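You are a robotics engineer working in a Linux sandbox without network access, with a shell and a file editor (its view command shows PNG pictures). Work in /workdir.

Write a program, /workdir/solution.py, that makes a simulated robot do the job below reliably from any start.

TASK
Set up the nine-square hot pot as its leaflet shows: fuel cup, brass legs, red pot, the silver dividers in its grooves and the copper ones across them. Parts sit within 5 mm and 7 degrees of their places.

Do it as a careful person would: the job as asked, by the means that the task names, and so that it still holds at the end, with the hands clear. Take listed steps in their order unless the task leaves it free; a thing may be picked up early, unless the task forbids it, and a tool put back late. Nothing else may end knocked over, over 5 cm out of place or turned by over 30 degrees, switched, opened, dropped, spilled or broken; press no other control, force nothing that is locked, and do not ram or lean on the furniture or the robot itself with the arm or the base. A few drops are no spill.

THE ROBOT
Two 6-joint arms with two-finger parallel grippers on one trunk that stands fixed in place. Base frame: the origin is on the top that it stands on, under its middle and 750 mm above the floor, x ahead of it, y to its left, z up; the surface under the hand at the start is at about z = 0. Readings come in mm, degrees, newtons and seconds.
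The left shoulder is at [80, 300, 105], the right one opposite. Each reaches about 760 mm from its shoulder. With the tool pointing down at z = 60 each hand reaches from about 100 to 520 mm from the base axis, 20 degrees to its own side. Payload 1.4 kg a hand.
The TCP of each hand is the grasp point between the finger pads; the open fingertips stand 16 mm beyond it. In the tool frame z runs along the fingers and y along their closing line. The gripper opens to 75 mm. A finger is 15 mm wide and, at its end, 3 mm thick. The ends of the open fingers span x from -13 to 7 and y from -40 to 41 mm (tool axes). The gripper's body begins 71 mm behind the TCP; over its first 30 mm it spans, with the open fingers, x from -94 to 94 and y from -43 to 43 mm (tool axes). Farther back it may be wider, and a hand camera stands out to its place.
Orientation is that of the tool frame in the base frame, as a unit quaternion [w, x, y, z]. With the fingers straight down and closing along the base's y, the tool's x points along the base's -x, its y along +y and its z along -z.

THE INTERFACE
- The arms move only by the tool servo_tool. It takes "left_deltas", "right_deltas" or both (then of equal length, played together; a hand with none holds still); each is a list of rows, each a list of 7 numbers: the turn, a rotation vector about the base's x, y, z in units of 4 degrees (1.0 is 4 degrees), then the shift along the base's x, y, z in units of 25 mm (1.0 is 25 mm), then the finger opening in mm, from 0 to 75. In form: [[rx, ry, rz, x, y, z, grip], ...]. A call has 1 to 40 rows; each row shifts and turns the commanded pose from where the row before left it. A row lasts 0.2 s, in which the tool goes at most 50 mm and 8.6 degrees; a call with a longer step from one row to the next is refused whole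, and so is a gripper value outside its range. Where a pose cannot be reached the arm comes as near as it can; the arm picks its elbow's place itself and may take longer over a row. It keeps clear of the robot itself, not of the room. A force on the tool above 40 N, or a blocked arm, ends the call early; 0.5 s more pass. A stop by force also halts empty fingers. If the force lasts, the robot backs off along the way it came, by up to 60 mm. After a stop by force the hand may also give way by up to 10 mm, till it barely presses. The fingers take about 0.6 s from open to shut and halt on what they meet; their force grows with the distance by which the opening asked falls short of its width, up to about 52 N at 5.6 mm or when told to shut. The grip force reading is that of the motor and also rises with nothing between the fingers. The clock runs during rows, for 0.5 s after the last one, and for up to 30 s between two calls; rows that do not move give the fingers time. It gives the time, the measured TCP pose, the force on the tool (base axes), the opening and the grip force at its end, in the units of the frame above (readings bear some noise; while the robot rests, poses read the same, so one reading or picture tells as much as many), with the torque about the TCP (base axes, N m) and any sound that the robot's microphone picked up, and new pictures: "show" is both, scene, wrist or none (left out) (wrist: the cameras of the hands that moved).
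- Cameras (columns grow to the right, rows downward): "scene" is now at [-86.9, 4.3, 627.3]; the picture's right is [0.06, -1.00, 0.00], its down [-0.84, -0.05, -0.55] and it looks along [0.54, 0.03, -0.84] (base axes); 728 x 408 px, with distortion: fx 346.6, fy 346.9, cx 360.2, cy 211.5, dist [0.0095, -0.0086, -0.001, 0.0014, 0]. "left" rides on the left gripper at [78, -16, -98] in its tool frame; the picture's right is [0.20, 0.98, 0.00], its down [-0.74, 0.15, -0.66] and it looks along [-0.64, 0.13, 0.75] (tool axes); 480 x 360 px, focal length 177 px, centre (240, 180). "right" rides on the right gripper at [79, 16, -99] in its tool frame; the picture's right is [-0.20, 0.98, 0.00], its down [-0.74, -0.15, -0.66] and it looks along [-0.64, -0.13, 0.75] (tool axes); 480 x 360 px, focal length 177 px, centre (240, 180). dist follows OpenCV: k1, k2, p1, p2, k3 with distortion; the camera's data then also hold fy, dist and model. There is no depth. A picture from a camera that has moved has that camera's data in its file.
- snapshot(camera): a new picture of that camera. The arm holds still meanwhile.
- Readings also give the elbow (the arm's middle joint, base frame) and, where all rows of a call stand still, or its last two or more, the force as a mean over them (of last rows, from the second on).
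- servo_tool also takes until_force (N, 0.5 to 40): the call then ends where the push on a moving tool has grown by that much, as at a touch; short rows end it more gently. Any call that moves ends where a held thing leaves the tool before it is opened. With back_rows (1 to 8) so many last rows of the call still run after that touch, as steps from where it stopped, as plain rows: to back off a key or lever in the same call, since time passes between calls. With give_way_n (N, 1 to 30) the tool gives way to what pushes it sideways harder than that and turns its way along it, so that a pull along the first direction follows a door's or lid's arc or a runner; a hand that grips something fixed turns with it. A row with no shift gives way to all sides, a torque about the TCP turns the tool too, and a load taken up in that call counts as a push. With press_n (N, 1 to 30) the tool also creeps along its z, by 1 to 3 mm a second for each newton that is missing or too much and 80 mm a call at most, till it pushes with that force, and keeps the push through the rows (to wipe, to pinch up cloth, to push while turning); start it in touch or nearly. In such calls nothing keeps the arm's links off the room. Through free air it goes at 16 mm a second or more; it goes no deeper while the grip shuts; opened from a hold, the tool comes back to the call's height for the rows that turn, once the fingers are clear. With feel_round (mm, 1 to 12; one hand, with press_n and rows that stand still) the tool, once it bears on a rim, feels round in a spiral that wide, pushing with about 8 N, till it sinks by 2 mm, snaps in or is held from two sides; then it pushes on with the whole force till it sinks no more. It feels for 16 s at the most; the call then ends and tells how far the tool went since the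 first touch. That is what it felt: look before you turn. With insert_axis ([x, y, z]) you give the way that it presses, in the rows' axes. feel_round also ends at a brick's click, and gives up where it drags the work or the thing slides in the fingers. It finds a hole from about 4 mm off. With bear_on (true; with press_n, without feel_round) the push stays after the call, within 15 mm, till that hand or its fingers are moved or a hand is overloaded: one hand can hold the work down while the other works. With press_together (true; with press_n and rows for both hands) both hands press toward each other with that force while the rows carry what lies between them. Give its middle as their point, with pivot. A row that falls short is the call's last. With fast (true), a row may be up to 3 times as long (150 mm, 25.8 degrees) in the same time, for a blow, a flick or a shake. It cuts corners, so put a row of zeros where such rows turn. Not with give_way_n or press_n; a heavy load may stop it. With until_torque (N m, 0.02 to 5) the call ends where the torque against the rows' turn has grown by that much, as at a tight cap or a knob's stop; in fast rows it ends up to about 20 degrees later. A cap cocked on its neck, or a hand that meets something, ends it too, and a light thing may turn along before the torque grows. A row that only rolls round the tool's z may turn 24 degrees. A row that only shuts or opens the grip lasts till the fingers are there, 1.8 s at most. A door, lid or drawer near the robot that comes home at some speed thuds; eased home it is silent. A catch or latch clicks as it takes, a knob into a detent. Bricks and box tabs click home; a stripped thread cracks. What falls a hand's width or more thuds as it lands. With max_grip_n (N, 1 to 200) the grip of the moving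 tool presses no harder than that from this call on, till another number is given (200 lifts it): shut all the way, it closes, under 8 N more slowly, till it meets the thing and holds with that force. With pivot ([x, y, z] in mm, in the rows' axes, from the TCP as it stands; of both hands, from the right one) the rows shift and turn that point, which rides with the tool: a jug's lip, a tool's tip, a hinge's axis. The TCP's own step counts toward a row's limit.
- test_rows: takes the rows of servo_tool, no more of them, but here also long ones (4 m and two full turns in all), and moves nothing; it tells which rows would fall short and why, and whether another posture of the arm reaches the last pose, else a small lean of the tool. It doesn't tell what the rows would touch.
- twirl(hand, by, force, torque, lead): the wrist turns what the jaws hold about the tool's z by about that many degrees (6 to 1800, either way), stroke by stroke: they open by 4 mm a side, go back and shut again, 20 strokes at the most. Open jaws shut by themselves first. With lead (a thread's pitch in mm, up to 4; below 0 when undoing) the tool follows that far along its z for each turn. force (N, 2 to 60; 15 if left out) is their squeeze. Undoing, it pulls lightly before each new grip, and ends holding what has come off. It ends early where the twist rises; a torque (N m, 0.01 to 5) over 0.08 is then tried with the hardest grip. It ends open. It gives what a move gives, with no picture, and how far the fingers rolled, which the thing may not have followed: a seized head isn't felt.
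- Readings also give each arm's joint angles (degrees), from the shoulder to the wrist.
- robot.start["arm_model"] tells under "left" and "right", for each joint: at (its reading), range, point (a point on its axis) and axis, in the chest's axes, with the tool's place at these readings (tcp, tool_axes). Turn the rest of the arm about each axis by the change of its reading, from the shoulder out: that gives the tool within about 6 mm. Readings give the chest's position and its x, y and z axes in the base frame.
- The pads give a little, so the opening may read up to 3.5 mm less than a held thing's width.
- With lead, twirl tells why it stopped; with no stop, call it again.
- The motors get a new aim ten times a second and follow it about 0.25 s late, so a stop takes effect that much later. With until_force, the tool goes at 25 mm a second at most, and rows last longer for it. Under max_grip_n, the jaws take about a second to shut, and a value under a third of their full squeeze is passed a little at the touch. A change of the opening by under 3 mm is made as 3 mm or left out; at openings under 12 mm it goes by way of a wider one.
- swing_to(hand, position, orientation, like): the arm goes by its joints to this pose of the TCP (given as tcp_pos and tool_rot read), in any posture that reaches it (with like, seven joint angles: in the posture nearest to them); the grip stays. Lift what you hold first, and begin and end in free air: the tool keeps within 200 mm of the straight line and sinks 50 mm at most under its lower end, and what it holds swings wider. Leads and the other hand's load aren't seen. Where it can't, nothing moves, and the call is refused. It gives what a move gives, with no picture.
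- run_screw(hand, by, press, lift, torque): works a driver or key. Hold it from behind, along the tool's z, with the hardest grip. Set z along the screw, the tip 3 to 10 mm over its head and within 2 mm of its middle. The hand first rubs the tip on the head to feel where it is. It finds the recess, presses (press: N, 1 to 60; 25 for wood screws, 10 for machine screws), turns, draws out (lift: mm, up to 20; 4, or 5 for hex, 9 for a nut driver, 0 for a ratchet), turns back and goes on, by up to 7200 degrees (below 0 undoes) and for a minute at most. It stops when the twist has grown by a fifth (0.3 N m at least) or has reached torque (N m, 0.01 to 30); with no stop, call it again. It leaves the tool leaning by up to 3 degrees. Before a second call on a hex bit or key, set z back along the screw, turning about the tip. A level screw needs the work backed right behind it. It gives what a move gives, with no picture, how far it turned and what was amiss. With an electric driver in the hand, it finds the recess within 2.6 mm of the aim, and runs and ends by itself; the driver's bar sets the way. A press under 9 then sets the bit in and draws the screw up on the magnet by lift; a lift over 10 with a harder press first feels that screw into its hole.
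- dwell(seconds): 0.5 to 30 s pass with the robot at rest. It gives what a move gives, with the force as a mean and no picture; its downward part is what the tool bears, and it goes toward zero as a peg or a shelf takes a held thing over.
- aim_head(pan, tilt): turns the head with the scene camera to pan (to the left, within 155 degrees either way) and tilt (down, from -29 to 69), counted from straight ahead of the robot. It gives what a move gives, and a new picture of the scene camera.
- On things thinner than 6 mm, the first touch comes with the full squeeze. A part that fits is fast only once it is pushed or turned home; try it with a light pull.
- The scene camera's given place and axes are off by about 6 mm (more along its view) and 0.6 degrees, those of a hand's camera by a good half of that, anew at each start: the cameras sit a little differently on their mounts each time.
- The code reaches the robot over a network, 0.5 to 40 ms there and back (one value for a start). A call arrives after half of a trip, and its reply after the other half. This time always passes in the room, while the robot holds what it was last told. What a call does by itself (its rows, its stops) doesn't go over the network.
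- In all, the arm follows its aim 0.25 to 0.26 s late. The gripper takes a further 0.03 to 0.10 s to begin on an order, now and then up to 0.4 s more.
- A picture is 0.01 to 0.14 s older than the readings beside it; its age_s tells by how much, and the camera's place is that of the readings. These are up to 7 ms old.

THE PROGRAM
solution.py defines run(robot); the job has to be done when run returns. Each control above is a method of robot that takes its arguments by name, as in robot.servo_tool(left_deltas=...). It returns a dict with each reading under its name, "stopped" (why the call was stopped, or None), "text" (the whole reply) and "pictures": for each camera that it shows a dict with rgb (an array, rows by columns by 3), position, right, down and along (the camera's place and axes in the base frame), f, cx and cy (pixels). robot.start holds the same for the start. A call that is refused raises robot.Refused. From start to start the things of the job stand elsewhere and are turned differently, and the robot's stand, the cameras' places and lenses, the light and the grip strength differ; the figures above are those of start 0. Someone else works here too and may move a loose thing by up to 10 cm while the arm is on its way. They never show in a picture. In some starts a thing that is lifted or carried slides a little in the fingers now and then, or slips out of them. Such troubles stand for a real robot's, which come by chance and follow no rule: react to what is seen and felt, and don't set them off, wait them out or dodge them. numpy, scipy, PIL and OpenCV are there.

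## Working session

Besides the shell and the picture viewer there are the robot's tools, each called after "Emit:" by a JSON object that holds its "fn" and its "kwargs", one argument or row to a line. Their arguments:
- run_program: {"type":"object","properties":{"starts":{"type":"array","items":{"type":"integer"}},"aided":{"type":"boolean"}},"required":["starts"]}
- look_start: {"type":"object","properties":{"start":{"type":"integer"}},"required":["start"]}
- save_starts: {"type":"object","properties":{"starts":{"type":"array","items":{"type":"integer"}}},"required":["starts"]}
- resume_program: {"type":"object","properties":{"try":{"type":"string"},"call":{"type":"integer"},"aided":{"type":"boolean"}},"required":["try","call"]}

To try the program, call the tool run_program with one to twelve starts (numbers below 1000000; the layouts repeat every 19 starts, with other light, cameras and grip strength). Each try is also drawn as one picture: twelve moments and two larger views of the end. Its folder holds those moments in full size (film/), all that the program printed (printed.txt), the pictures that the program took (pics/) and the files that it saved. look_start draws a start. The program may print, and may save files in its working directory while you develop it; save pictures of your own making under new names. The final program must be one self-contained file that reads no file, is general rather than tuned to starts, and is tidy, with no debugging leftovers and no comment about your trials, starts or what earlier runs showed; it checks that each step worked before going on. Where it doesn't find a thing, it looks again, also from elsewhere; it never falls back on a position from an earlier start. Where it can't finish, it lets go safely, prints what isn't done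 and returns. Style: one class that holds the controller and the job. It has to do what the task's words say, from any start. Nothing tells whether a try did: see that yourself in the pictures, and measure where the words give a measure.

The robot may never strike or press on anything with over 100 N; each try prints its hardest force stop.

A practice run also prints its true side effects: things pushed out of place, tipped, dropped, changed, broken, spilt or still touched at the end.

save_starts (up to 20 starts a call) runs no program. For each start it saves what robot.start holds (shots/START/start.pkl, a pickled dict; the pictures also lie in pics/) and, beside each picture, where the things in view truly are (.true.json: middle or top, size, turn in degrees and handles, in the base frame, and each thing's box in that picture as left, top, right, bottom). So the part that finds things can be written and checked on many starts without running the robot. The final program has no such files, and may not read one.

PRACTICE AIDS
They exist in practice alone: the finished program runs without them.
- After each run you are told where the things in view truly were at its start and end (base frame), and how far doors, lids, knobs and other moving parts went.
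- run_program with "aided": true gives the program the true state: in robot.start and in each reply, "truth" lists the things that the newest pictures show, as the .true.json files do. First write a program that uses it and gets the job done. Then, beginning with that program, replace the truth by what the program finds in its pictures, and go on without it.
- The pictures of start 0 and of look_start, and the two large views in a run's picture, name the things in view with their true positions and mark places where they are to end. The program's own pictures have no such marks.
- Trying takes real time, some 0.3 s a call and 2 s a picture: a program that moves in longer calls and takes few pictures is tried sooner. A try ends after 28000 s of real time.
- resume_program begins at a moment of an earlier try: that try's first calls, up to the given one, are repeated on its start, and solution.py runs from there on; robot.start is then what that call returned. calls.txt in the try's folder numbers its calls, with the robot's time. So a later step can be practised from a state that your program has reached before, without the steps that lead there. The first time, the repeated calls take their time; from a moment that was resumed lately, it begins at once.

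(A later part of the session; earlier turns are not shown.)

View /workdir/runs/022_start44/film.png

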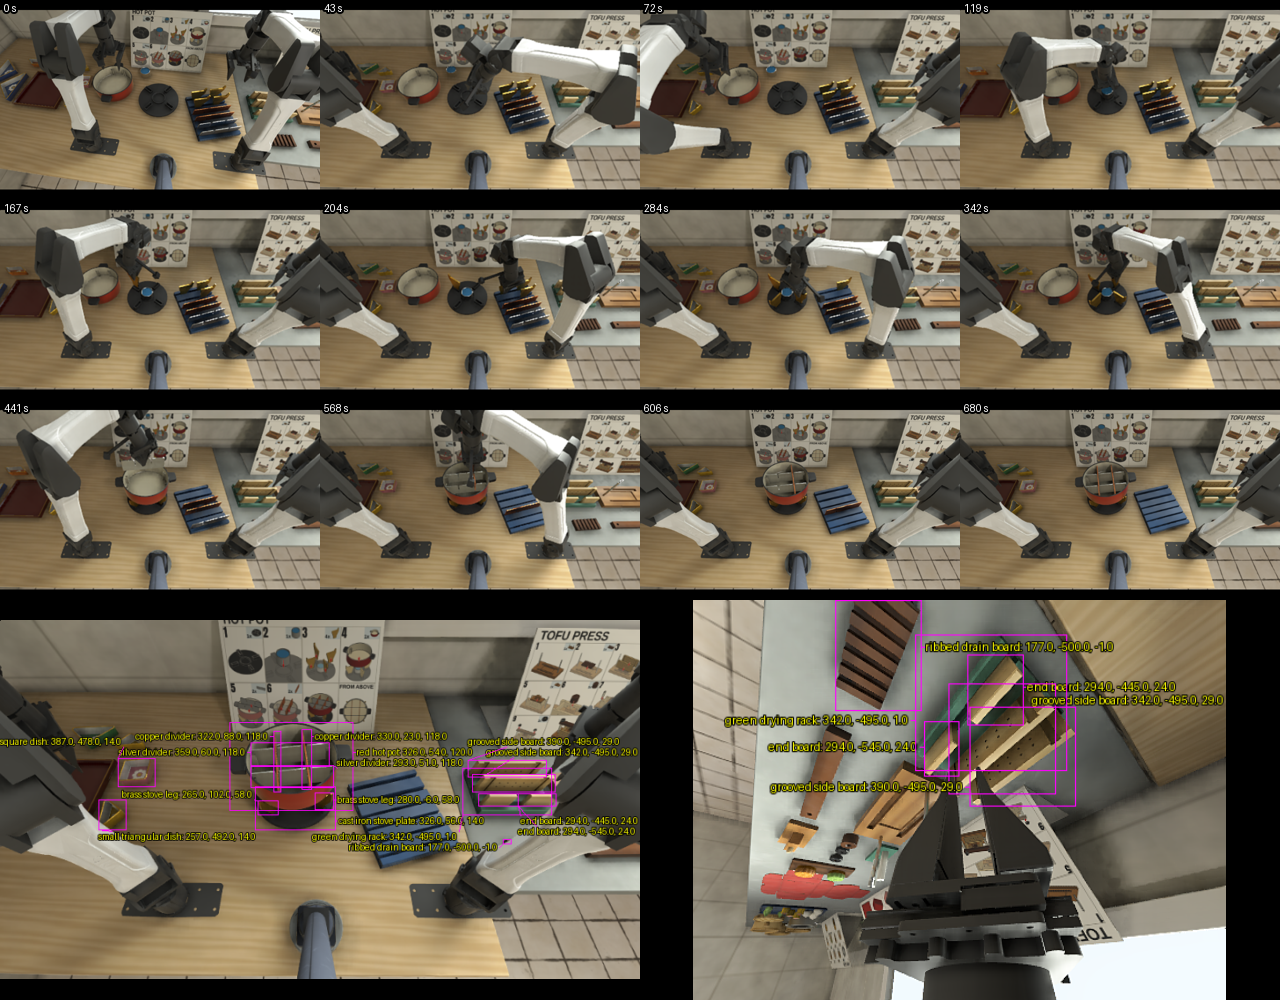

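View /workdir/start0/pics/000_scene.png

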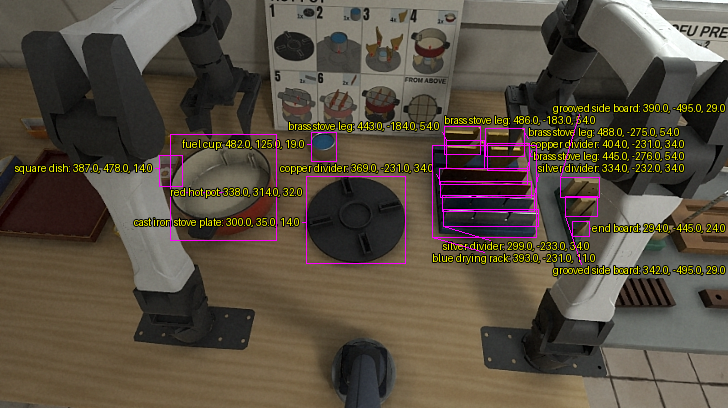

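```bash
cd /workdir; cat dev/odd.py; for d in runs/022_*; do python dev/odd.py $d; done 2>&1 | cut -c1-170 | head -80
```

```text
import sys,re,glob
# prints the fits that were poor or surprising
for d in sys.argv[1:]:
    print('==',d);ctx=''
    for l in open(d+'/trace.txt'):
        l=l.rstrip()
        if l.startswith('#'): ctx=l
        m=re.search(r'share ([\d.]+) surprise ([\d.]+) evidence ([-\d.]+)',l)
        if m:
            s,u,a=map(float,m.groups())
            if (s<.62 or u>3.5): print(ctx[:34].ljust(34),re.sub(' +',' ',l)[:110])
        elif '!!' in l: print(l[:150])
== runs/022_start44
#13 t=17 find ['plate', 'pot', 'cu  #18 r rack share 0.00 surprise 0.00 evidence 0.00 moved [0. 0. 0.] [0. 0. 0.]
#13 t=17 find ['plate', 'pot', 'cu  #29 l pot share 0.00 surprise 0.00 evidence 0.00 moved [0. 0. 0.] [0. 0. 0.]
#13 t=17 find ['plate', 'pot', 'cu  #29 l cup share 0.00 surprise 0.00 evidence 0.00 moved [0. 0. 0.] [0. 0. 0.]
#13 t=17 find ['plate', 'pot', 'cu  #31 l rack share 0.00 surprise 0.00 evidence 0.00 moved [0. 0. 0.] [0. 0. 0.]
#33 t=76 take <cup left>            #45 l cup share 0.79 surprise 4.69 evidence 13.40 moved [ 0.3 0.6 13.5] [ 0.1 -0.5 0.1]
#33 t=76 take <cup left>            #45 l cup share 0.66 surprise 5.64 evidence 1.07 moved [ 2.9 -2.9 13.3] [ 1.2 -0.6 0.2]
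#33 t=76 take <cup left>            #45 l cup share 0.38 surprise 4.60 evidence -6.33 moved [-4.7 7.6 -6.9] [ 1.9 1. -0. ]
#46 t=113 line_up <cup left>        #47 l cup share 0.77 surprise 4.66 evidence 12.97 moved [-0.5 0.2 13.5] [ 0. -0.3 -0. ]
#46 t=113 line_up <cup left>        #47 l cup share 0.56 surprise 5.81 evidence -4.36 moved [ -8. -3.9 -13.2] [-2.7 4.4 -0.3]
#46 t=113 line_up <cup left>        #47 l cup share 0.60 surprise 4.03 evidence -0.92 moved [-5.6 -3.2 -9. ] [-2.3 3.1 -0.3]
#46 t=113 line_up <cup left>        #51 l cup share 0.78 surprise 4.64 evidence 13.76 moved [-0.4 0. 13.4] [ 0. -0.3 -0. ]
#46 t=113 line_up <cup left>        #51 l cup share 0.50 surprise 5.83 evidence -5.39 moved [-10.2 -3.2 -11.7] [-1.9 4.8 -0. ]
#46 t=113 line_up <cup left>        #51 l cup share 0.47 surprise 4.14 evidence -2.00 moved [-9.9 -2.5 -6.2] [-1.3 4.9 0.1]
#64 t=138 take <leg 1 left>         #76 l leg 1 share 0.59 surprise 2.02 evidence 2.78 moved [ 1.5 -5.6 1. ] [-1.5 -0.4 0.2]
#78 t=168 line_up <leg 1 left>      #79 l leg 1 share 0.53 surprise 2.06 evidence 2.36 moved [-0.6 -2. -1.1] [-2.3 1.2 0.1]
#78 t=168 line_up <leg 1 left>      #84 l leg 1 share 0.59 surprise 1.54 evidence 3.25 moved [ 0.1 0.2 -0.6] [-1.2 0.9 0.3]
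#129 t=253 take <leg 2 right>       #142 r leg 2 share 0.49 surprise 1.24 evidence 1.69 moved [-0.5 -0.2 0.3] [-0.2 0.3 0. ]
#129 t=253 take <leg 2 right>       #142 r leg 2 share 0.42 surprise 1.33 evidence -0.18 moved [-1.5 4.8 1. ] [ 2.7 0.9 -0. ]
#143 t=282 line_up <leg 2 right>    #144 r leg 2 share 0.56 surprise 2.92 evidence 3.44 moved [4. 4.6 4. ] [ 2.4 -2. 0.2]
#143 t=282 line_up <leg 2 right>    #149 r leg 2 share 0.55 surprise 2.02 evidence 2.22 moved [-1.6 -2.8 2.8] [-1.7 1.1 0.1]
#198 t=363 take <pot left>          #211 l pot share 0.83 surprise 3.86 evidence 39.03 moved [ 0.6 0. 12.1] [-0.4 0.2 0.4]
#198 t=363 take <pot left>          #211 l pot share 0.84 surprise 5.77 evidence 35.03 moved [ 0.6 -0. 18.1] [-0.4 0.2 0.3]
#198 t=363 take <pot left>          #211 l pot share 0.58 surprise 5.55 evidence 13.47 moved [12.1 7.7 17.9] [ 0.2 -2.3 -0.1]
#212 t=386 line_up <pot left>       #213 l pot share 0.90 surprise 3.86 evidence 45.83 moved [ 0.3 -0.3 12. ] [0.2 0.4 0.4]
#212 t=386 line_up <pot left>       #213 l pot share 0.90 surprise 5.77 evidence 42.64 moved [ 0.3 -0.3 18. ] [0.2 0.4 0.4]
#212 t=386 line_up <pot left>       #213 l pot share 0.73 surprise 6.48 evidence 30.05 moved [ 2.8 -1.9 20.8] [-1.3 -0.5 -0.7]
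#212 t=386 line_up <pot left>       #218 l pot share 0.86 surprise 3.89 evidence 42.50 moved [ 0.2 -0.4 12.1] [0.2 0.4 0.4]
#212 t=386 line_up <pot left>       #218 l pot share 0.86 surprise 5.80 evidence 38.64 moved [ 0.2 -0.4 18.1] [0.2 0.4 0.4]
#212 t=386 line_up <pot left>       #218 l pot share 0.72 surprise 6.52 evidence 28.51 moved [ 2.7 -2.1 20.9] [-1.3 -0.6 -0.7]
#212 t=386 line_up <pot left>       #220 l pot share 0.88 surprise 3.90 evidence 44.42 moved [ 0.2 -0.4 12.2] [0.2 0.4 0.4]
#212 t=386 line_up <pot left>       #220 l pot share 0.89 surprise 5.81 evidence 40.68 moved [ 0.2 -0.5 18.1] [0.2 0.4 0.4]
#212 t=386 line_up <pot left>       #220 l pot share 0.62 surprise 6.03 evidence 23.67 moved [ 2.6 -2.6 19.8] [-2.2 -0.9 -0.5]
#231 t=414 take <silver 2 left>     #240 l silver 2 share 0.33 surprise 3.63 evidence -5.32 moved [ 7.9 -29.5 -5.1] [-11.5 -3. 0.3]
#231 t=414 take <silver 2 left>     #240 l silver 2 share 0.85 surprise 3.71 evidence 14.23 moved [-0.3 0.7 7.4] [0.2 0.1 0. ]
#231 t=414 take <silver 2 left>     #240 l silver 2 share 0.54 surprise 1.40 evidence 4.28 moved [-0.7 1.3 -1.9] [1. 0.5 0. ]
#231 t=414 take <silver 2 left>     #240 l silver 2 share 0.37 surprise 0.91 evidence -1.98 moved [-0.4 0.9 0.5] [ 1.2 0.5 -0.1]
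#241 t=441 line_up <silver 2 left>  #242 l silver 2 share 0.76 surprise 4.40 evidence 5.29 moved [ 0.8 -1.2 7. ] [-0.4 -0.6 -0.4]
#241 t=441 line_up <silver 2 left>  #242 l silver 2 share 0.43 surprise 1.45 evidence -2.10 moved [ 0.1 -0. 2.4] [ 0. -0.1 -0.2]
#241 t=441 line_up <silver 2 left>  #242 l silver 2 share 0.27 surprise 1.32 evidence -5.56 moved [-0.4 1.2 -0.5] [ 1.5 0.4 -0.3]
#241 t=441 line_up <silver 2 left>  #247 l silver 2 share 0.68 surprise 4.53 evidence 4.53 moved [ 0.8 -1.3 7.3] [-0.6 -0.6 -0.4]
#241 t=441 line_up <silver 2 left>  #247 l silver 2 share 0.30 surprise 1.65 evidence -5.05 moved [-0.2 -0.1 -2.8] [-0.8 0. -0.1]
#241 t=441 line_up <silver 2 left>  #247 l silver 2 share 0.34 surprise 1.66 evidence -5.06 moved [-0.4 0.6 1. ] [ 1.2 0.4 -0.4]
#264 t=477 take <silver 1 left>     #274 l silver 1 share 0.62 surprise 6.13 evidence -1.23 moved [ 8.4 -30.9 -28.9] [5. 1.8 0.3]
#264 t=477 take <silver 1 left>     #274 l silver 1 share 0.57 surprise 1.01 evidence 5.24 moved [-0.3 1. 1.5] [ 0.9 0.3 -0.2]
#264 t=477 take <silver 1 left>     #274 l silver 1 share 0.54 surprise 2.64 evidence 4.24 moved [-1.2 1. -0.8] [ 0.8 0.9 -0.3]
#275 t=504 line_up <silver 1 left>  #276 l silver 1 share 0.65 surprise 3.59 evidence 5.79 moved [ 0.8 -1. 4.4] [-0.8 -0.8 -0.4]
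#275 t=504 line_up <silver 1 left>  #276 l silver 1 share 0.65 surprise 5.33 evidence 1.94 moved [ 0.9 -0.8 8.8] [-0.1 -0.7 -0.5]
#275 t=504 line_up <silver 1 left>  #276 l silver 1 share 0.29 surprise 0.81 evidence -5.13 moved [0. 0.8 0.6] [ 0.6 -0. -0.2]
#275 t=504 line_up <silver 1 left>  #280 l silver 1 share 0.68 surprise 3.57 evidence 6.38 moved [ 0.8 -1.1 4.4] [-0.9 -0.8 -0.4]
#275 t=504 line_up <silver 1 left>  #280 l silver 1 share 0.66 surprise 5.46 evidence 2.08 moved [ 0.9 -0.9 9.1] [-0.2 -0.7 -0.4]
#275 t=504 line_up <silver 1 left>  #280 l silver 1 share 0.39 surprise 1.30 evidence -3.54 moved [-0.2 2. -0.5] [ 2.5 0.3 -0.2]
#292 t=528 release left             #295 l silver 1 share 0.88 surprise 4.12 evidence 8.40 moved [ 4.4 2.7 -2.9] [ 2.4 -4.4 0.6]
#297 t=539 take <copper 2 right>    #308 r copper 2 share 0.69 surprise 4.84 evidence 5.92 moved [-0.3 -0.4 8.6] [-2. -0.1 0. ]
#309 t=568 line_up <copper 2 right  #310 r copper 2 share 0.76 surprise 4.44 evidence 5.19 moved [ 2.7 -0.3 6.7] [-0.4 -0.6 0.1]
#309 t=568 line_up <copper 2 right  #310 r copper 2 share 0.73 surprise 5.52 evidence -0.06 moved [ 3.4 -0.6 8. ] [-0.7 -0.6 0.2]
#309 t=568 line_up <copper 2 right  #313 r copper 2 share 0.78 surprise 4.20 evidence 4.95 moved [ 2.6 -0.4 6.4] [-0.5 -0.2 0.2]
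#309 t=568 line_up <copper 2 right  #313 r copper 2 share 0.30 surprise 1.50 evidence -3.36 moved [-0.2 0.3 -1.7] [ 0.3 -0.3 -0.2]
#309 t=568 line_up <copper 2 right  #315 r copper 2 share 0.81 surprise 4.37 evidence 5.78 moved [ 2.6 -0.4 6.6] [-0.5 -0.2 0.1]
#309 t=568 line_up <copper 2 right  #315 r copper 2 share 0.72 surprise 6.42 evidence -0.24 moved [ 2.6 -0.5 10.9] [-0.5 0.5 0.2]
#334 t=606 take <copper 1 left>     #346 l copper 1 share 0.62 surprise 3.94 evidence 5.16 moved [-0.9 0.2 5.2] [-0. 0.9 0.1]
#334 t=606 take <copper 1 left>     #346 l copper 1 share 0.50 surprise 3.24 evidence 3.33 moved [ 0.1 -1.4 -5.7] [-1.3 -0.2 -0.2]
#334 t=606 take <copper 1 left>     #346 l copper 1 share 0.53 surprise 1.14 evidence 5.42 moved [-0.2 -0.3 -1.2] [ 0.4 0.3 -0.1]
#347 t=636 line_up <copper 1 left>  #348 l copper 1 share 0.65 surprise 4.25 evidence 4.52 moved [1.4 1. 6. ] [ 0.8 -0.6 -0.1]
#347 t=636 line_up <copper 1 left>  #348 l copper 1 share 0.78 surprise 6.42 evidence 1.16 moved [ 1.4 1. 11.3] [ 0.7 -0.3 -0.1]
#347 t=636 line_up <copper 1 left>  #348 l copper 1 share 0.28 surprise 2.73 evidence -6.27 moved [-1.5 0.4 -0.2] [0.3 1. 0.6]
#347 t=636 line_up <copper 1 left>  #352 l copper 1 share 0.63 surprise 4.15 evidence 3.71 moved [1.8 0.9 6.4] [ 0.8 -0.9 -0.2]
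#347 t=636 line_up <copper 1 left>  #352 l copper 1 share 0.37 surprise 2.21 evidence -5.05 moved [-0.5 -0.3 -3.9] [-0.2 0.2 0.2]
#347 t=636 line_up <copper 1 left>  #352 l copper 1 share 0.23 surprise 0.72 evidence -6.33 moved [-0.3 -0.1 -0.6] [-0.1 0.1 0.2]
== runs/022_start45
#13 t=17 find ['plate', 'pot', 'cu  #18 r rack share 0.00 surprise 0.00 evidence 0.00 moved [0. 0. 0.] [0. 0. 0.]
#13 t=17 find ['plate', 'pot', 'cu  #22 r pot share 0.00 surprise 0.00 evidence 0.00 moved [0. 0. 0.] [0. 0. 0.]
#33 t=74 take <cup right>           #42 r cup share 0.86 surprise 4.31 evidence 17.69 moved [-0.2 -0. 12.5] [ 0.3 -0.4 0.1]
#33 t=74 take <cup right>           #42 r cup share 0.37 surprise 5.86 evidence -9.35 moved [ -7.5 -0.2 -12.8] [0.4 1.9 0.1]
#33 t=74 take <cup right>           #42 r cup share 0.42 surprise 4.48 evidence -5.79 moved [-8.7 -1.1 -8.7] [-0.5 4.5 -0.1]
#43 t=108 line_up <cup right>       #44 r cup share 0.85 surprise 4.30 evidence 18.35 moved [-0. -0. 12.5] [0.7 0.3 0.1]
#43 t=108 line_up <cup right>       #44 r cup share 0.50 surprise 3.23 evidence -2.04 moved [-0.7 -7. 3.7] [-0.9 0.8 0.2]
#43 t=108 line_up <cup right>       #44 r cup share 0.47 surprise 4.04 evidence -0.95 moved [ -0.3 -3.2 -10.3] [-0.6 0.2 0.1]
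#43 t=108 line_up <cup right>       #49 r cup share 0.86 surprise 4.28 evidence 18.86 moved [-0.1 -0.1 12.5] [0.6 0.2 0. ]
#43 t=108 line_up <cup right>       #49 r cup share 0.60 surprise 4.84 evidence 1.49 moved [-0.8 6.9 10.1] [ 2.1 -0. 0. ]
```

Emit:
{"fn": "run_program", "kwargs": {
  "starts": [48,49,50,51,52,53,54,55,56,63,64,65]
}}

```text
start 48: the program ran to its end; ended at 657 s after 367 calls; force stops 0; side effects: none; picture: runs/023_start48/film.png
truly, at the start (base frame, mm): cast iron stove plate middle [268.0, 62.0, 14.0], turned -88.0 degrees; fuel cup middle [427.0, 123.0, 19.0], turned -75.0 degrees; brass stove leg middle [337.0, -225.0, 54.0], turned -98.0 degrees; brass stove leg middle [349.0, -134.0, 54.0], turned -98.0 degrees; brass stove leg middle [380.0, -231.0, 54.0], turned -98.0 degrees; brass stove leg middle [392.0, -140.0, 54.0], turned -98.0 degrees; red hot pot middle [276.0, 317.0, 32.0], turned -1.0 degrees; silver divider middle [199.0, -160.0, 34.0], turned -98.0 degrees; silver divider middle [234.0, -165.0, 34.0], turned -98.0 degrees; copper divider middle [269.0, -170.0, 34.0], turned -98.0 degrees; copper divider middle [303.0, -174.0, 34.0], turned -98.0 degrees; blue drying rack middle [293.0, -173.0, 11.0], turned -98.0 degrees; square dish middle [337.0, 478.0, 14.0], turned -84.0 degrees; grooved side board middle [340.0, -495.0, 29.0], turned -90.0 degrees; grooved side board middle [292.0, -495.0, 29.0], turned -90.0 degrees; green drying rack middle [292.0, -495.0, 1.0], turned -90.0 degrees
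truly, at the end (base frame, mm): cast iron stove plate middle [268.0, 62.0, 14.0], turned -88.0 degrees; brass stove leg middle [215.0, 6.0, 58.0], turned -134.0 degrees; brass stove leg middle [212.0, 114.0, 58.0], turned 137.0 degrees; red hot pot middle [269.0, 62.0, 120.0], turned 2.0 degrees; silver divider middle [267.0, 95.0, 118.0], turned 2.0 degrees; silver divider middle [269.0, 29.0, 118.0], turned -178.0 degrees; copper divider middle [235.0, 61.0, 118.0], turned -89.0 degrees; copper divider middle [301.0, 62.0, 118.0], turned -89.0 degrees; grooved side board middle [292.0, -495.0, 29.0], turned -90.0 degrees; end board middle [244.0, -445.0, 24.0], turned -90.0 degrees; grooved side board middle [340.0, -495.0, 29.0], turned -90.0 degrees; end board middle [244.0, -545.0, 24.0], turned -90.0 degrees; small triangular dish middle [207.0, 492.0, 14.0], turned -170.0 degrees; green drying rack middle [292.0, -495.0, 1.0], turned -90.0 degrees; square dish middle [337.0, 478.0, 14.0], turned -84.0 degrees; ribbed drain board middle [127.0, -500.0, -1.0], turned -86.0 degrees
The hot pot is set up.
cpu 86.956244338 calls 367 t 656.9

start 49: the program ran to its end; ended at 732 s after 411 calls; force stops 0; side effects: none; picture: runs/023_start49/film.png
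truly, at the start (base frame, mm): cast iron stove plate middle [262.0, 53.0, 14.0], turned 167.0 degrees; fuel cup middle [449.0, 152.0, 19.0], turned -104.0 degrees; brass stove leg middle [433.0, -260.0, 54.0], turned -93.0 degrees; brass stove leg middle [437.0, -169.0, 54.0], turned -93.0 degrees; brass stove leg middle [476.0, -263.0, 54.0], turned -93.0 degrees; brass stove leg middle [480.0, -171.0, 54.0], turned -93.0 degrees; red hot pot middle [327.0, 309.0, 32.0], turned -3.0 degrees; silver divider middle [290.0, -207.0, 34.0], turned -93.0 degrees; silver divider middle [325.0, -209.0, 34.0], turned -93.0 degrees; copper divider middle [360.0, -210.0, 34.0], turned -93.0 degrees; copper divider middle [395.0, -212.0, 34.0], turned -93.0 degrees; blue drying rack middle [384.0, -212.0, 11.0], turned -93.0 degrees; end board middle [294.0, -445.0, 24.0], turned -90.0 degrees; square dish middle [387.0, 478.0, 14.0], turned -84.0 degrees; grooved side board middle [390.0, -495.0, 29.0], turned -90.0 degrees; grooved side board middle [342.0, -495.0, 29.0], turned -90.0 degrees
truly, at the end (base frame, mm): cast iron stove plate middle [262.0, 53.0, 14.0], turned 167.0 degrees; brass stove leg middle [196.0, 12.0, 58.0], turned -148.0 degrees; brass stove leg middle [221.0, 118.0, 58.0], turned 122.0 degrees; red hot pot middle [260.0, 53.0, 120.0], turned -13.0 degrees; silver divider middle [250.0, 21.0, 118.0], turned -13.0 degrees; silver divider middle [266.0, 85.0, 118.0], turned -13.0 degrees; copper divider middle [290.0, 46.0, 118.0], turned -104.0 degrees; copper divider middle [227.0, 61.0, 118.0], turned -104.0 degrees; end board middle [294.0, -445.0, 24.0], turned -90.0 degrees; small triangular dish middle [257.0, 492.0, 14.0], turned -170.0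 degrees; grooved side board middle [342.0, -495.0, 29.0], turned -90.0 degrees; end board middle [294.0, -545.0, 24.0], turned -90.0 degrees; green drying rack middle [342.0, -495.0, 1.0], turned -90.0 degrees; grooved side board middle [390.0, -495.0, 29.0], turned -90.0 degrees; ribbed drain board middle [177.0, -500.0, -1.0], turned -86.0 degrees; square dish middle [387.0, 478.0, 14.0], turned -84.0 degrees
The hot pot is set up.
cpu 85.781005622 calls 411 t 732.2

start 50: the program ran to its end; ended at 5005 s after 2422 calls; force stops 0; side effects: tp rack was pushed out of place; picture: runs/023_start50/film.png
truly, at the start (base frame, mm): cast iron stove plate middle [316.0, 29.0, 14.0], turned -107.0 degrees; fuel cup middle [492.0, 123.0, 19.0], turned 88.0 degrees; brass stove leg middle [405.0, -268.0, 54.0], turned -82.0 degrees; brass stove leg middle [392.0, -177.0, 54.0], turned -82.0 degrees; brass stove leg middle [447.0, -262.0, 54.0], turned -82.0 degrees; brass stove leg middle [435.0, -171.0, 54.0], turned -82.0 degrees; red hot pot middle [271.0, 300.0, 32.0], turned -5.0 degrees; silver divider middle [255.0, -242.0, 34.0], turned -82.0 degrees; silver divider middle [290.0, -238.0, 34.0], turned -82.0 degrees; copper divider middle [324.0, -233.0, 34.0], turned -82.0 degrees; copper divider middle [359.0, -228.0, 34.0], turned -82.0 degrees; blue drying rack middle [348.0, -229.0, 11.0], turned -82.0 degrees; end board middle [294.0, -445.0, 24.0], turned -90.0 degrees; square dish middle [387.0, 478.0, 14.0], turned -84.0 degrees; grooved side board middle [390.0, -495.0, 29.0], turned -90.0 degrees; grooved side board middle [342.0, -495.0, 29.0], turned -90.0 degrees
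truly, at the end (base frame, mm): cast iron stove plate middle [316.0, 29.0, 14.0], turned -107.0 degrees; brass stove leg middle [247.0, -8.0, 58.0], turned -153.0 degrees; brass stove leg middle [279.0, 97.0, 58.0], turned 119.0 degrees; red hot pot middle [316.0, 31.0, 120.0], turned -23.0 degrees; silver divider middle [303.0, 1.0, 118.0], turned -23.0 degrees; silver divider middle [317.0, 55.0, 110.0], turned 178.0 degrees; copper divider middle [168.0, -89.0, 26.0], turned -112.0 degrees; copper divider middle [391.0, -218.0, 34.0], turned -89.0 degrees; grooved side board middle [282.0, -512.0, 29.0], turned -88.0 degrees; end board middle [232.0, -464.0, 24.0], turned -88.0 degrees; grooved side board middle [326.0, -511.0, 29.0], turned -88.0 degrees; small triangular dish middle [257.0, 492.0, 14.0], turned -170.0 degrees; green drying rack middle [281.0, -512.0, 1.0], turned -88.0 degrees; end board middle [235.0, -564.0, 24.0], turned -88.0 degrees; ribbed drain board middle [177.0, -500.0, -1.0], turned -86.0 degrees; square dish middle [387.0, 478.0, 14.0], turned -84.0 degrees
Trouble: the silver 2 is not between the fingers.
Trouble: the silver 2 is not between the fingers.
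Trouble: the silver 2 is not where it was.
!! found silver 2 at [178. -13.   2.] tilt 90 true None tilt None  cpu 86
!! found silver 2 at [152. -14.   2.] tilt 91 true None tilt None  cpu 86
Trouble: the copper 1 does not go in.
Trouble: the copper 1 does not go in.
Trouble: the copper 1 does not go in.
!! found copper 1 at [159. -63.  26.] tilt 0 true None tilt None  cpu 89
!! found copper 1 at [130. -50.   0.] tilt 90 true None tilt None  cpu 81
Trouble: the copper 1 does not go in.
Trouble: the copper 1 does not go in.
Trouble: the copper 1 does not go in.
!! found copper 1 at [157. -97.  26.] tilt 0 true None tilt None  cpu 88
!! found copper 1 at [129. -84.   1.] tilt 90 true None tilt None  cpu 91
Trouble: the copper 1 does not go in.
Trouble: the copper 1 does not go in.
Trouble: the copper 1 does not go in.
!! found copper 1 at [133. -88.   1.] tilt 90 true None tilt None  cpu 68
!! found copper 1 at [104. -94.   0.] tilt 90 true None tilt None  cpu 65
Trouble: the copper 1 does not go in.
Trouble: the copper 1 does not go in.
Trouble: the copper 1 does not go in.
!! found copper 1 at [160. 165.  25.] tilt 1 true None tilt None  cpu 71
!! found copper 1 at [186. 153.   1.] tilt 90 true None tilt None  cpu 81
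Trouble: the copper 1 does not go in.
Trouble: the copper 1 does not go in.
Trouble: the copper 1 does not go in.
Trouble: the right arm stopped short: out of reach.
!! found copper 1 at [161. -74.  26.] tilt 0 true None tilt None  cpu 84
!! found copper 1 at [132. -63.   0.] tilt 90 true None tilt None  cpu 84
Trouble: the copper 1 does not go in.
Not in place: copper 1, copper 2
cpu 1353.286304351 calls 2422 t 5004.9

start 51: the program ran to its end; ended at 671 s after 382 calls; force stops 0; side effects: none; picture: runs/023_start51/film.png
truly, at the start (base frame, mm): cast iron stove plate middle [339.0, -68.0, 14.0], turned -89.0 degrees; fuel cup middle [497.0, 65.0, 19.0], turned 90.0 degrees; brass stove leg middle [366.0, -367.0, 54.0], turned -99.0 degrees; brass stove leg middle [381.0, -276.0, 54.0], turned -99.0 degrees; brass stove leg middle [408.0, -374.0, 54.0], turned -99.0 degrees; brass stove leg middle [423.0, -283.0, 54.0], turned -99.0 degrees; red hot pot middle [373.0, 208.0, 32.0], turned -5.0 degrees; silver divider middle [230.0, -297.0, 34.0], turned -99.0 degrees; silver divider middle [265.0, -303.0, 34.0], turned -99.0 degrees; copper divider middle [299.0, -309.0, 34.0], turned -99.0 degrees; copper divider middle [334.0, -315.0, 34.0], turned -99.0 degrees; square dish middle [387.0, 378.0, 14.0], turned -84.0 degrees; blue drying rack middle [323.0, -313.0, 11.0], turned -99.0 degrees; small triangular dish middle [497.0, 430.0, 14.0], turned -82.0 degrees; small triangular dish middle [257.0, 392.0, 14.0], turned -170.0 degrees; end board middle [294.0, -545.0, 24.0], turned -90.0 degrees
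truly, at the end (base frame, mm): cast iron stove plate middle [339.0, -68.0, 14.0], turned -89.0 degrees; brass stove leg middle [283.0, -14.0, 58.0], turned 136.0 degrees; brass stove leg middle [285.0, -124.0, 58.0], turned -134.0 degrees; red hot pot middle [338.0, -68.0, 120.0], turned -89.0 degrees; silver divider middle [305.0, -69.0, 118.0], turned -89.0 degrees; silver divider middle [371.0, -67.0, 118.0], turned -89.0 degrees; copper divider middle [338.0, -35.0, 118.0], turned -179.0 degrees; copper divider middle [339.0, -100.0, 118.0], turned -179.0 degrees; end board middle [294.0, -545.0, 24.0], turned -90.0 degrees; small triangular dish middle [257.0, 392.0, 14.0], turned -170.0 degrees; lacquer tray middle [317.0, 565.0, 9.0], turned -90.0 degrees; grooved side board middle [342.0, -595.0, 29.0], turned -90.0 degrees; square dish middle [387.0, 378.0, 14.0], turned -84.0 degrees; green drying rack middle [342.0, -595.0, 1.0], turned -90.0 degrees; end board middle [294.0, -645.0, 24.0], turned -90.0 degrees; grooved side board middle [390.0, -595.0, 29.0], turned -90.0 degrees
The hot pot is set up.
cpu 85.362160803 calls 382 t 670.9

start 52: the program ran to its end; ended at 687 s after 373 calls; force stops 0; side effects: none; picture: runs/023_start52/film.png
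truly, at the start (base frame, mm): cast iron stove plate middle [226.0, 35.0, 14.0], turned -160.0 degrees; fuel cup middle [472.0, 119.0, 19.0], turned 60.0 degrees; brass stove leg middle [348.0, -284.0, 54.0], turned -99.0 degrees; brass stove leg middle [362.0, -193.0, 54.0], turned -99.0 degrees; brass stove leg middle [390.0, -290.0, 54.0], turned -99.0 degrees; brass stove leg middle [405.0, -200.0, 54.0], turned -99.0 degrees; red hot pot middle [344.0, 296.0, 32.0], turned 1.0 degrees; silver divider middle [212.0, -215.0, 34.0], turned -99.0 degrees; silver divider middle [246.0, -221.0, 34.0], turned -99.0 degrees; copper divider middle [281.0, -226.0, 34.0], turned -99.0 degrees; copper divider middle [316.0, -232.0, 34.0], turned -99.0 degrees; blue drying rack middle [305.0, -230.0, 11.0], turned -99.0 degrees; end board middle [294.0, -445.0, 24.0], turned -90.0 degrees; square dish middle [387.0, 478.0, 14.0], turned -84.0 degrees; grooved side board middle [390.0, -495.0, 29.0], turned -90.0 degrees; grooved side board middle [342.0, -495.0, 29.0], turned -90.0 degrees
truly, at the end (base frame, mm): cast iron stove plate middle [226.0, 35.0, 14.0], turned -160.0 degrees; brass stove leg middle [259.0, 105.0, 58.0], turned 64.0 degrees; brass stove leg middle [193.0, -35.0, 58.0], turned -116.0 degrees; brass stove leg middle [156.0, 68.0, 58.0], turned 155.0 degrees; red hot pot middle [225.0, 33.0, 120.0], turned -70.0 degrees; silver divider middle [256.0, 44.0, 118.0], turned -70.0 degrees; silver divider middle [194.0, 22.0, 118.0], turned -70.0 degrees; copper divider middle [236.0, 3.0, 118.0], turned -160.0 degrees; copper divider middle [214.0, 64.0, 118.0], turned -161.0 degrees; end board middle [294.0, -445.0, 24.0], turned -90.0 degrees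; grooved side board middle [342.0, -495.0, 29.0], turned -90.0 degrees; small triangular dish middle [257.0, 492.0, 14.0], turned -170.0 degrees; end board middle [294.0, -545.0, 24.0], turned -90.0 degrees; green drying rack middle [342.0, -495.0, 1.0], turned -90.0 degrees; grooved side board middle [390.0, -495.0, 29.0], turned -90.0 degrees; ribbed drain board middle [177.0, -500.0, -1.0], turned -86.0 degrees
The hot pot is set up.
cpu 84.807311168 calls 373 t 686.9

start 53: the program ran to its end; ended at 706 s after 394 calls; force stops 0; side effects: none; picture: runs/023_start53/film.png
truly, at the start (base frame, mm): cast iron stove plate middle [298.0, -29.0, 14.0], turned -103.0 degrees; fuel cup middle [483.0, 30.0, 19.0], turned 163.0 degrees; brass stove leg middle [426.0, -341.0, 54.0], turned -90.0 degrees; brass stove leg middle [426.0, -249.0, 54.0], turned -90.0 degrees; brass stove leg middle [469.0, -341.0, 54.0], turned -90.0 degrees; brass stove leg middle [469.0, -249.0, 54.0], turned -90.0 degrees; red hot pot middle [330.0, 259.0, 32.0], turned -5.0 degrees; silver divider middle [281.0, -295.0, 34.0], turned -90.0 degrees; silver divider middle [316.0, -295.0, 34.0], turned -90.0 degrees; copper divider middle [351.0, -295.0, 34.0], turned -90.0 degrees; copper divider middle [386.0, -295.0, 34.0], turned -90.0 degrees; blue drying rack middle [375.0, -295.0, 11.0], turned -90.0 degrees; square dish middle [387.0, 428.0, 14.0], turned -84.0 degrees; small triangular dish middle [497.0, 480.0, 14.0], turned -82.0 degrees; small triangular dish middle [257.0, 442.0, 14.0], turned -170.0 degrees; end board middle [294.0, -495.0, 24.0], turned -90.0 degrees
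truly, at the end (base frame, mm): cast iron stove plate middle [298.0, -29.0, 14.0], turned -103.0 degrees; brass stove leg middle [257.0, 37.0, 58.0], turned 121.0 degrees; brass stove leg middle [232.0, -69.0, 58.0], turned -148.0 degrees; red hot pot middle [298.0, -29.0, 120.0], turned -13.0 degrees; silver divider middle [307.0, 3.0, 118.0], turned -13.0 degrees; silver divider middle [291.0, -62.0, 118.0], turned 167.0 degrees; copper divider middle [267.0, -22.0, 118.0], turned 77.0 degrees; copper divider middle [331.0, -37.0, 118.0], turned 76.0 degrees; end board middle [294.0, -495.0, 24.0], turned -90.0 degrees; small triangular dish middle [257.0, 442.0, 14.0], turned -170.0 degrees; grooved side board middle [342.0, -545.0, 29.0], turned -90.0 degrees; end board middle [294.0, -595.0, 24.0], turned -90.0 degrees; green drying rack middle [342.0, -545.0, 1.0], turned -90.0 degrees; grooved side board middle [390.0, -545.0, 29.0], turned -90.0 degrees; ribbed drain board middle [177.0, -550.0, -1.0], turned -86.0 degrees; square dish middle [387.0, 428.0, 14.0], turned -84.0 degrees
The hot pot is set up.
cpu 88.597741717 calls 394 t 706.2

start 54: the program ran to its end; ended at 746 s after 399 calls; force stops 0; side effects: none; picture: runs/023_start54/film.png
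truly, at the start (base frame, mm): cast iron stove plate middle [256.0, 40.0, 14.0], turned 173.0 degrees; fuel cup middle [495.0, 188.0, 19.0], turned 92.0 degrees; brass stove leg middle [363.0, -288.0, 54.0], turned -93.0 degrees; brass stove leg middle [367.0, -196.0, 54.0], turned -93.0 degrees; brass stove leg middle [406.0, -290.0, 54.0], turned -93.0 degrees; brass stove leg middle [410.0, -198.0, 54.0], turned -93.0 degrees; red hot pot middle [307.0, 310.0, 32.0], turned -5.0 degrees; silver divider middle [220.0, -234.0, 34.0], turned -93.0 degrees; silver divider middle [255.0, -236.0, 34.0], turned -93.0 degrees; copper divider middle [290.0, -237.0, 34.0], turned -93.0 degrees; copper divider middle [325.0, -239.0, 34.0], turned -93.0 degrees; blue drying rack middle [314.0, -239.0, 11.0], turned -93.0 degrees; end board middle [294.0, -445.0, 24.0], turned -90.0 degrees; square dish middle [387.0, 478.0, 14.0], turned -84.0 degrees; grooved side board middle [390.0, -495.0, 29.0], turned -90.0 degrees; grooved side board middle [342.0, -495.0, 29.0], turned -90.0 degrees
truly, at the end (base frame, mm): cast iron stove plate middle [256.0, 40.0, 14.0], turned 173.0 degrees; brass stove leg middle [208.0, 101.0, 58.0], turned 128.0 degrees; brass stove leg middle [195.0, -7.0, 58.0], turned -142.0 degrees; red hot pot middle [255.0, 42.0, 120.0], turned -7.0 degrees; silver divider middle [259.0, 75.0, 118.0], turned -7.0 degrees; silver divider middle [251.0, 9.0, 118.0], turned -7.0 degrees; copper divider middle [222.0, 47.0, 118.0], turned -97.0 degrees; copper divider middle [288.0, 38.0, 118.0], turned -97.0 degrees; end board middle [294.0, -445.0, 24.0], turned -90.0 degrees; small triangular dish middle [257.0, 492.0, 14.0], turned -170.0 degrees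; grooved side board middle [342.0, -495.0, 29.0], turned -90.0 degrees; end board middle [294.0, -545.0, 24.0], turned -90.0 degrees; green drying rack middle [342.0, -495.0, 1.0], turned -90.0 degrees; grooved side board middle [390.0, -495.0, 29.0], turned -90.0 degrees; ribbed drain board middle [177.0, -500.0, -1.0], turned -86.0 degrees; square dish middle [387.0, 478.0, 14.0], turned -84.0 degrees
The hot pot is set up.
cpu 87.961914795 calls 399 t 745.6

start 55: the program ran to its end; ended at 727 s after 383 calls; force stops 0; side effects: none; picture: runs/023_start55/film.png
truly, at the start (base frame, mm): cast iron stove plate middle [239.0, 41.0, 14.0], turned 73.0 degrees; fuel cup middle [439.0, 116.0, 19.0], turned -77.0 degrees; brass stove leg middle [346.0, -284.0, 54.0], turned -91.0 degrees; brass stove leg middle [349.0, -192.0, 54.0], turned -91.0 degrees; brass stove leg middle [389.0, -285.0, 54.0], turned -91.0 degrees; brass stove leg middle [392.0, -193.0, 54.0], turned -91.0 degrees; red hot pot middle [320.0, 291.0, 32.0], turned -2.0 degrees; silver divider middle [203.0, -234.0, 34.0], turned -91.0 degrees; silver divider middle [238.0, -235.0, 34.0], turned -91.0 degrees; copper divider middle [273.0, -236.0, 34.0], turned -91.0 degrees; copper divider middle [308.0, -236.0, 34.0], turned -91.0 degrees; blue drying rack middle [297.0, -236.0, 11.0], turned -91.0 degrees; end board middle [294.0, -445.0, 24.0], turned -90.0 degrees; square dish middle [387.0, 478.0, 14.0], turned -84.0 degrees; grooved side board middle [390.0, -495.0, 29.0], turned -90.0 degrees; grooved side board middle [342.0, -495.0, 29.0], turned -90.0 degrees
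truly, at the end (base frame, mm): cast iron stove plate middle [239.0, 41.0, 14.0], turned 73.0 degrees; brass stove leg middle [203.0, 110.0, 58.0], turned 118.0 degrees; brass stove leg middle [171.0, 5.0, 58.0], turned -152.0 degrees; red hot pot middle [238.0, 42.0, 120.0], turned -17.0 degrees; silver divider middle [247.0, 74.0, 118.0], turned -17.0 degrees; silver divider middle [228.0, 11.0, 118.0], turned -17.0 degrees; copper divider middle [206.0, 53.0, 118.0], turned -107.0 degrees; copper divider middle [269.0, 33.0, 118.0], turned -107.0 degrees; end board middle [294.0, -445.0, 24.0], turned -90.0 degrees; small triangular dish middle [257.0, 492.0, 14.0], turned -170.0 degrees; grooved side board middle [342.0, -495.0, 29.0], turned -90.0 degrees; end board middle [294.0, -545.0, 24.0], turned -90.0 degrees; green drying rack middle [342.0, -495.0, 1.0], turned -90.0 degrees; grooved side board middle [390.0, -495.0, 29.0], turned -90.0 degrees; ribbed drain board middle [177.0, -500.0, -1.0], turned -86.0 degrees; square dish middle [387.0, 478.0, 14.0], turned -84.0 degrees
The hot pot is set up.
cpu 85.619896645 calls 383 t 727.1

start 56: the program ran to its end; ended at 724 s after 390 calls; force stops 0; side effects: none; picture: runs/023_start56/film.png
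truly, at the start (base frame, mm): cast iron stove plate middle [280.0, 31.0, 14.0], turned 158.0 degrees; fuel cup middle [481.0, 87.0, 19.0], turned 73.0 degrees; brass stove leg middle [431.0, -271.0, 54.0], turned -82.0 degrees; brass stove leg middle [419.0, -179.0, 54.0], turned -82.0 degrees; brass stove leg middle [473.0, -265.0, 54.0], turned -82.0 degrees; brass stove leg middle [461.0, -174.0, 54.0], turned -82.0 degrees; red hot pot middle [339.0, 317.0, 32.0], turned 2.0 degrees; silver divider middle [281.0, -244.0, 34.0], turned -82.0 degrees; silver divider middle [316.0, -239.0, 34.0], turned -82.0 degrees; copper divider middle [350.0, -235.0, 34.0], turned -82.0 degrees; copper divider middle [385.0, -230.0, 34.0], turned -82.0 degrees; blue drying rack middle [374.0, -232.0, 11.0], turned -82.0 degrees; end board middle [294.0, -445.0, 24.0], turned -90.0 degrees; square dish middle [387.0, 478.0, 14.0], turned -84.0 degrees; grooved side board middle [390.0, -495.0, 29.0], turned -90.0 degrees; grooved side board middle [342.0, -495.0, 29.0], turned -90.0 degrees
truly, at the end (base frame, mm): cast iron stove plate middle [280.0, 31.0, 14.0], turned 158.0 degrees; brass stove leg middle [209.0, 1.0, 58.0], turned -157.0 degrees; brass stove leg middle [250.0, 102.0, 58.0], turned 113.0 degrees; red hot pot middle [281.0, 29.0, 120.0], turned -22.0 degrees; silver divider middle [292.0, 61.0, 118.0], turned -22.0 degrees; silver divider middle [267.0, 0.0, 118.0], turned -22.0 degrees; copper divider middle [311.0, 18.0, 118.0], turned 68.0 degrees; copper divider middle [249.0, 43.0, 118.0], turned 68.0 degrees; end board middle [294.0, -445.0, 24.0], turned -90.0 degrees; grooved side board middle [342.0, -495.0, 29.0], turned -90.0 degrees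; small triangular dish middle [257.0, 492.0, 14.0], turned -170.0 degrees; end board middle [294.0, -545.0, 24.0], turned -90.0 degrees; green drying rack middle [342.0, -495.0, 1.0], turned -90.0 degrees; grooved side board middle [390.0, -495.0, 29.0], turned -90.0 degrees; ribbed drain board middle [177.0, -500.0, -1.0], turned -86.0 degrees; square dish middle [387.0, 478.0, 14.0], turned -84.0 degrees
The hot pot is set up.
cpu 84.783554863 calls 390 t 723.8

start 63: the program ran to its end; ended at 668 s after 359 calls; force stops 0; side effects: none; picture: runs/023_start63/film.png
truly, at the start (base frame, mm): cast iron stove plate middle [326.0, 56.0, 14.0], turned 8.0 degrees; fuel cup middle [489.0, 152.0, 19.0], turned 88.0 degrees; brass stove leg middle [325.0, -233.0, 54.0], turned -74.0 degrees; brass stove leg middle [299.0, -145.0, 54.0], turned -74.0 degrees; brass stove leg middle [366.0, -221.0, 54.0], turned -74.0 degrees; brass stove leg middle [341.0, -133.0, 54.0], turned -74.0 degrees; red hot pot middle [383.0, 303.0, 32.0], turned 0.0 degrees; silver divider middle [172.0, -228.0, 34.0], turned -74.0 degrees; silver divider middle [206.0, -219.0, 34.0], turned -74.0 degrees; copper divider middle [240.0, -209.0, 34.0], turned -74.0 degrees; copper divider middle [273.0, -199.0, 34.0], turned -74.0 degrees; blue drying rack middle [263.0, -203.0, 11.0], turned -74.0 degrees; end board middle [294.0, -445.0, 24.0], turned -90.0 degrees; square dish middle [387.0, 478.0, 14.0], turned -84.0 degrees; grooved side board middle [390.0, -495.0, 29.0], turned -90.0 degrees; grooved side board middle [342.0, -495.0, 29.0], turned -90.0 degrees
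truly, at the end (base frame, mm): cast iron stove plate middle [326.0, 56.0, 14.0], turned 8.0 degrees; brass stove leg middle [280.0, -6.0, 58.0], turned -127.0 degrees; brass stove leg middle [265.0, 102.0, 58.0], turned 143.0 degrees; red hot pot middle [327.0, 55.0, 120.0], turned -82.0 degrees; silver divider middle [295.0, 51.0, 118.0], turned -82.0 degrees; silver divider middle [360.0, 60.0, 118.0], turned -82.0 degrees; copper divider middle [322.0, 88.0, 118.0], turned 8.0 degrees; copper divider middle [332.0, 23.0, 118.0], turned -172.0 degrees; end board middle [294.0, -445.0, 24.0], turned -90.0 degrees; grooved side board middle [342.0, -495.0, 29.0], turned -90.0 degrees; small triangular dish middle [257.0, 492.0, 14.0], turned -170.0 degrees; end board middle [294.0, -545.0, 24.0], turned -90.0 degrees; green drying rack middle [342.0, -495.0, 1.0], turned -90.0 degrees; grooved side board middle [390.0, -495.0, 29.0], turned -90.0 degrees; ribbed drain board middle [177.0, -500.0, -1.0], turned -86.0 degrees; square dish middle [387.0, 478.0, 14.0], turned -84.0 degrees
The hot pot is set up.
cpu 87.943249384 calls 359 t 668.1

start 64: the program ran to its end; ended at 632 s after 354 calls; force stops 0; side effects: none; picture: runs/023_start64/film.png
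truly, at the start (base frame, mm): cast iron stove plate middle [298.0, -123.0, 14.0], turned -98.0 degrees; fuel cup middle [483.0, -97.0, 19.0], turned 77.0 degrees; brass stove leg middle [335.0, -420.0, 54.0], turned -86.0 degrees; brass stove leg middle [329.0, -328.0, 54.0], turned -86.0 degrees; brass stove leg middle [378.0, -417.0, 54.0], turned -86.0 degrees; brass stove leg middle [372.0, -325.0, 54.0], turned -86.0 degrees; red hot pot middle [302.0, 127.0, 32.0], turned 6.0 degrees; silver divider middle [187.0, -383.0, 34.0], turned -86.0 degrees; silver divider middle [222.0, -380.0, 34.0], turned -86.0 degrees; copper divider middle [257.0, -378.0, 34.0], turned -86.0 degrees; copper divider middle [292.0, -376.0, 34.0], turned -86.0 degrees; square dish middle [387.0, 328.0, 14.0], turned -84.0 degrees; small triangular dish middle [497.0, 380.0, 14.0], turned -82.0 degrees; ribbed drain board middle [177.0, -650.0, -1.0], turned -86.0 degrees; end board middle [294.0, -595.0, 24.0], turned -90.0 degrees; small triangular dish middle [257.0, 342.0, 14.0], turned -170.0 degrees
truly, at the end (base frame, mm): cast iron stove plate middle [298.0, -123.0, 14.0], turned -98.0 degrees; brass stove leg middle [236.0, -169.0, 58.0], turned -143.0 degrees; brass stove leg middle [251.0, -61.0, 58.0], turned 127.0 degrees; red hot pot middle [298.0, -121.0, 120.0], turned -8.0 degrees; silver divider middle [302.0, -88.0, 118.0], turned -8.0 degrees; silver divider middle [293.0, -153.0, 118.0], turned -8.0 degrees; copper divider middle [331.0, -125.0, 118.0], turned 82.0 degrees; copper divider middle [265.0, -117.0, 118.0], turned 82.0 degrees; lacquer tray middle [317.0, 515.0, 9.0], turned -90.0 degrees; blue drying rack middle [281.0, -377.0, 11.0],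 turned -87.0 degrees; small triangular dish middle [257.0, 342.0, 14.0], turned -170.0 degrees; end board middle [294.0, -595.0, 24.0], turned -90.0 degrees; grooved side board middle [342.0, -645.0, 29.0], turned -90.0 degrees; square dish middle [387.0, 328.0, 14.0], turned -84.0 degrees; green drying rack middle [342.0, -645.0, 1.0], turned -90.0 degrees; grooved side board middle [390.0, -645.0, 29.0], turned -90.0 degrees
The hot pot is set up.
cpu 82.60411156 calls 354 t 632.0

start 65: the program ran to its end; ended at 692 s after 365 calls; force stops 0; side effects: none; picture: runs/023_start65/film.png
truly, at the start (base frame, mm): cast iron stove plate middle [249.0, 38.0, 14.0], turned 173.0 degrees; fuel cup middle [444.0, 32.0, 19.0], turned -14.0 degrees; brass stove leg middle [351.0, -250.0, 54.0], turned -79.0 degrees; brass stove leg middle [334.0, -160.0, 54.0], turned -79.0 degrees; brass stove leg middle [393.0, -242.0, 54.0], turned -79.0 degrees; brass stove leg middle [376.0, -152.0, 54.0], turned -79.0 degrees; red hot pot middle [386.0, 284.0, 32.0], turned -2.0 degrees; silver divider middle [200.0, -232.0, 34.0], turned -79.0 degrees; silver divider middle [235.0, -226.0, 34.0], turned -79.0 degrees; copper divider middle [269.0, -219.0, 34.0], turned -79.0 degrees; copper divider middle [303.0, -213.0, 34.0], turned -79.0 degrees; blue drying rack middle [292.0, -215.0, 11.0], turned -79.0 degrees; square dish middle [387.0, 478.0, 14.0], turned -84.0 degrees; end board middle [294.0, -445.0, 24.0], turned -90.0 degrees; grooved side board middle [390.0, -495.0, 29.0], turned -90.0 degrees; grooved side board middle [342.0, -495.0, 29.0], turned -90.0 degrees
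truly, at the end (base frame, mm): cast iron stove plate middle [249.0, 38.0, 14.0], turned 173.0 degrees; brass stove leg middle [201.0, 99.0, 58.0], turned 128.0 degrees; brass stove leg middle [188.0, -10.0, 58.0], turned -142.0 degrees; red hot pot middle [248.0, 38.0, 120.0], turned -7.0 degrees; silver divider middle [243.0, 5.0, 118.0], turned -7.0 degrees; silver divider middle [251.0, 70.0, 118.0], turned -7.0 degrees; copper divider middle [214.0, 41.0, 118.0], turned -97.0 degrees; copper divider middle [280.0, 34.0, 118.0], turned -97.0 degrees; end board middle [294.0, -445.0, 24.0], turned -90.0 degrees; small triangular dish middle [257.0, 492.0, 14.0], turned -170.0 degrees; end board middle [294.0, -545.0, 24.0], turned -90.0 degrees; grooved side board middle [342.0, -495.0, 29.0], turned -90.0 degrees; green drying rack middle [342.0, -495.0, 1.0], turned -90.0 degrees; ribbed drain board middle [177.0, -500.0, -1.0], turned -86.0 degrees; grooved side board middle [390.0, -495.0, 29.0], turned -90.0 degrees; square dish middle [387.0, 478.0, 14.0], turned -84.0 degrees
The hot pot is set up.
cpu 85.665477059 calls 365 t 691.5
```

```bash
cd /workdir; grep -n "^#" runs/023_start50/trace.txt | grep -v -E "review|line_up|release" | sed -n 18,62p | cut -c1-110
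```

```text
244:#204 t=387 place <leg 3 right>
262:#210 t=395 lower <leg 3 right>
271:#223 t=420 take <pot left>
281:#235 t=438 place <pot left>
307:#247 t=457 lower <pot left>
315:#257 t=476 take <silver 1 left>
327:#270 t=500 place <silver 1 left>
345:#275 t=510 lower <silver 1 left>
353:#289 t=535 take <silver 2 right>
358:#300 t=555 take <silver 2 left>
363:#312 ! take: the silver 2 is not between the fingers
364:#312 t=579 recover
368:#316 t=597 take <silver 2 left>
372:#330 ! take: the silver 2 is not between the fingers
373:#330 t=626 recover
377:#334 t=644 take <silver 2 left>
380:#338 ! take: the silver 2 is not where it was
381:#338 t=660 recover
382:#339 t=664 set_down right
383:#341 t=674 lose silver 2
388:#346 t=691 hunt silver 2
415:#353 t=760 find []
416:#355 t=795 shove silver 2
418:#360 t=817 lose silver 2
422:#365 t=836 hunt silver 2
449:#372 t=904 find []
450:#374 t=939 take <silver 2 right>
460:#386 t=958 take <silver 2 left>
478:#401 t=989 place <silver 2 left>
496:#407 t=996 lower <silver 2 left>
504:#424 t=1024 take <copper 1 right>
518:#434 t=1044 place <copper 1 right>
544:#446 t=1060 lower <copper 1 right>
562:#459 t=1076 lower <copper 1 right>
580:#470 t=1089 lower <copper 1 right>
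606:#488 t=1113 lower <copper 1 right>
624:#498 t=1125 lower <copper 1 right>
650:#514 t=1144 lower <copper 1 right>
651:#522 ! place: the copper 1 does not go in
652:#522 t=1159 recover
656:#525 t=1170 place <copper 1 right>
674:#532 t=1186 lower <copper 1 right>
700:#551 t=1208 lower <copper 1 right>
735:#574 t=1239 lower <copper 1 right>
761:#590 t=1258 lower <copper 1 right>
```

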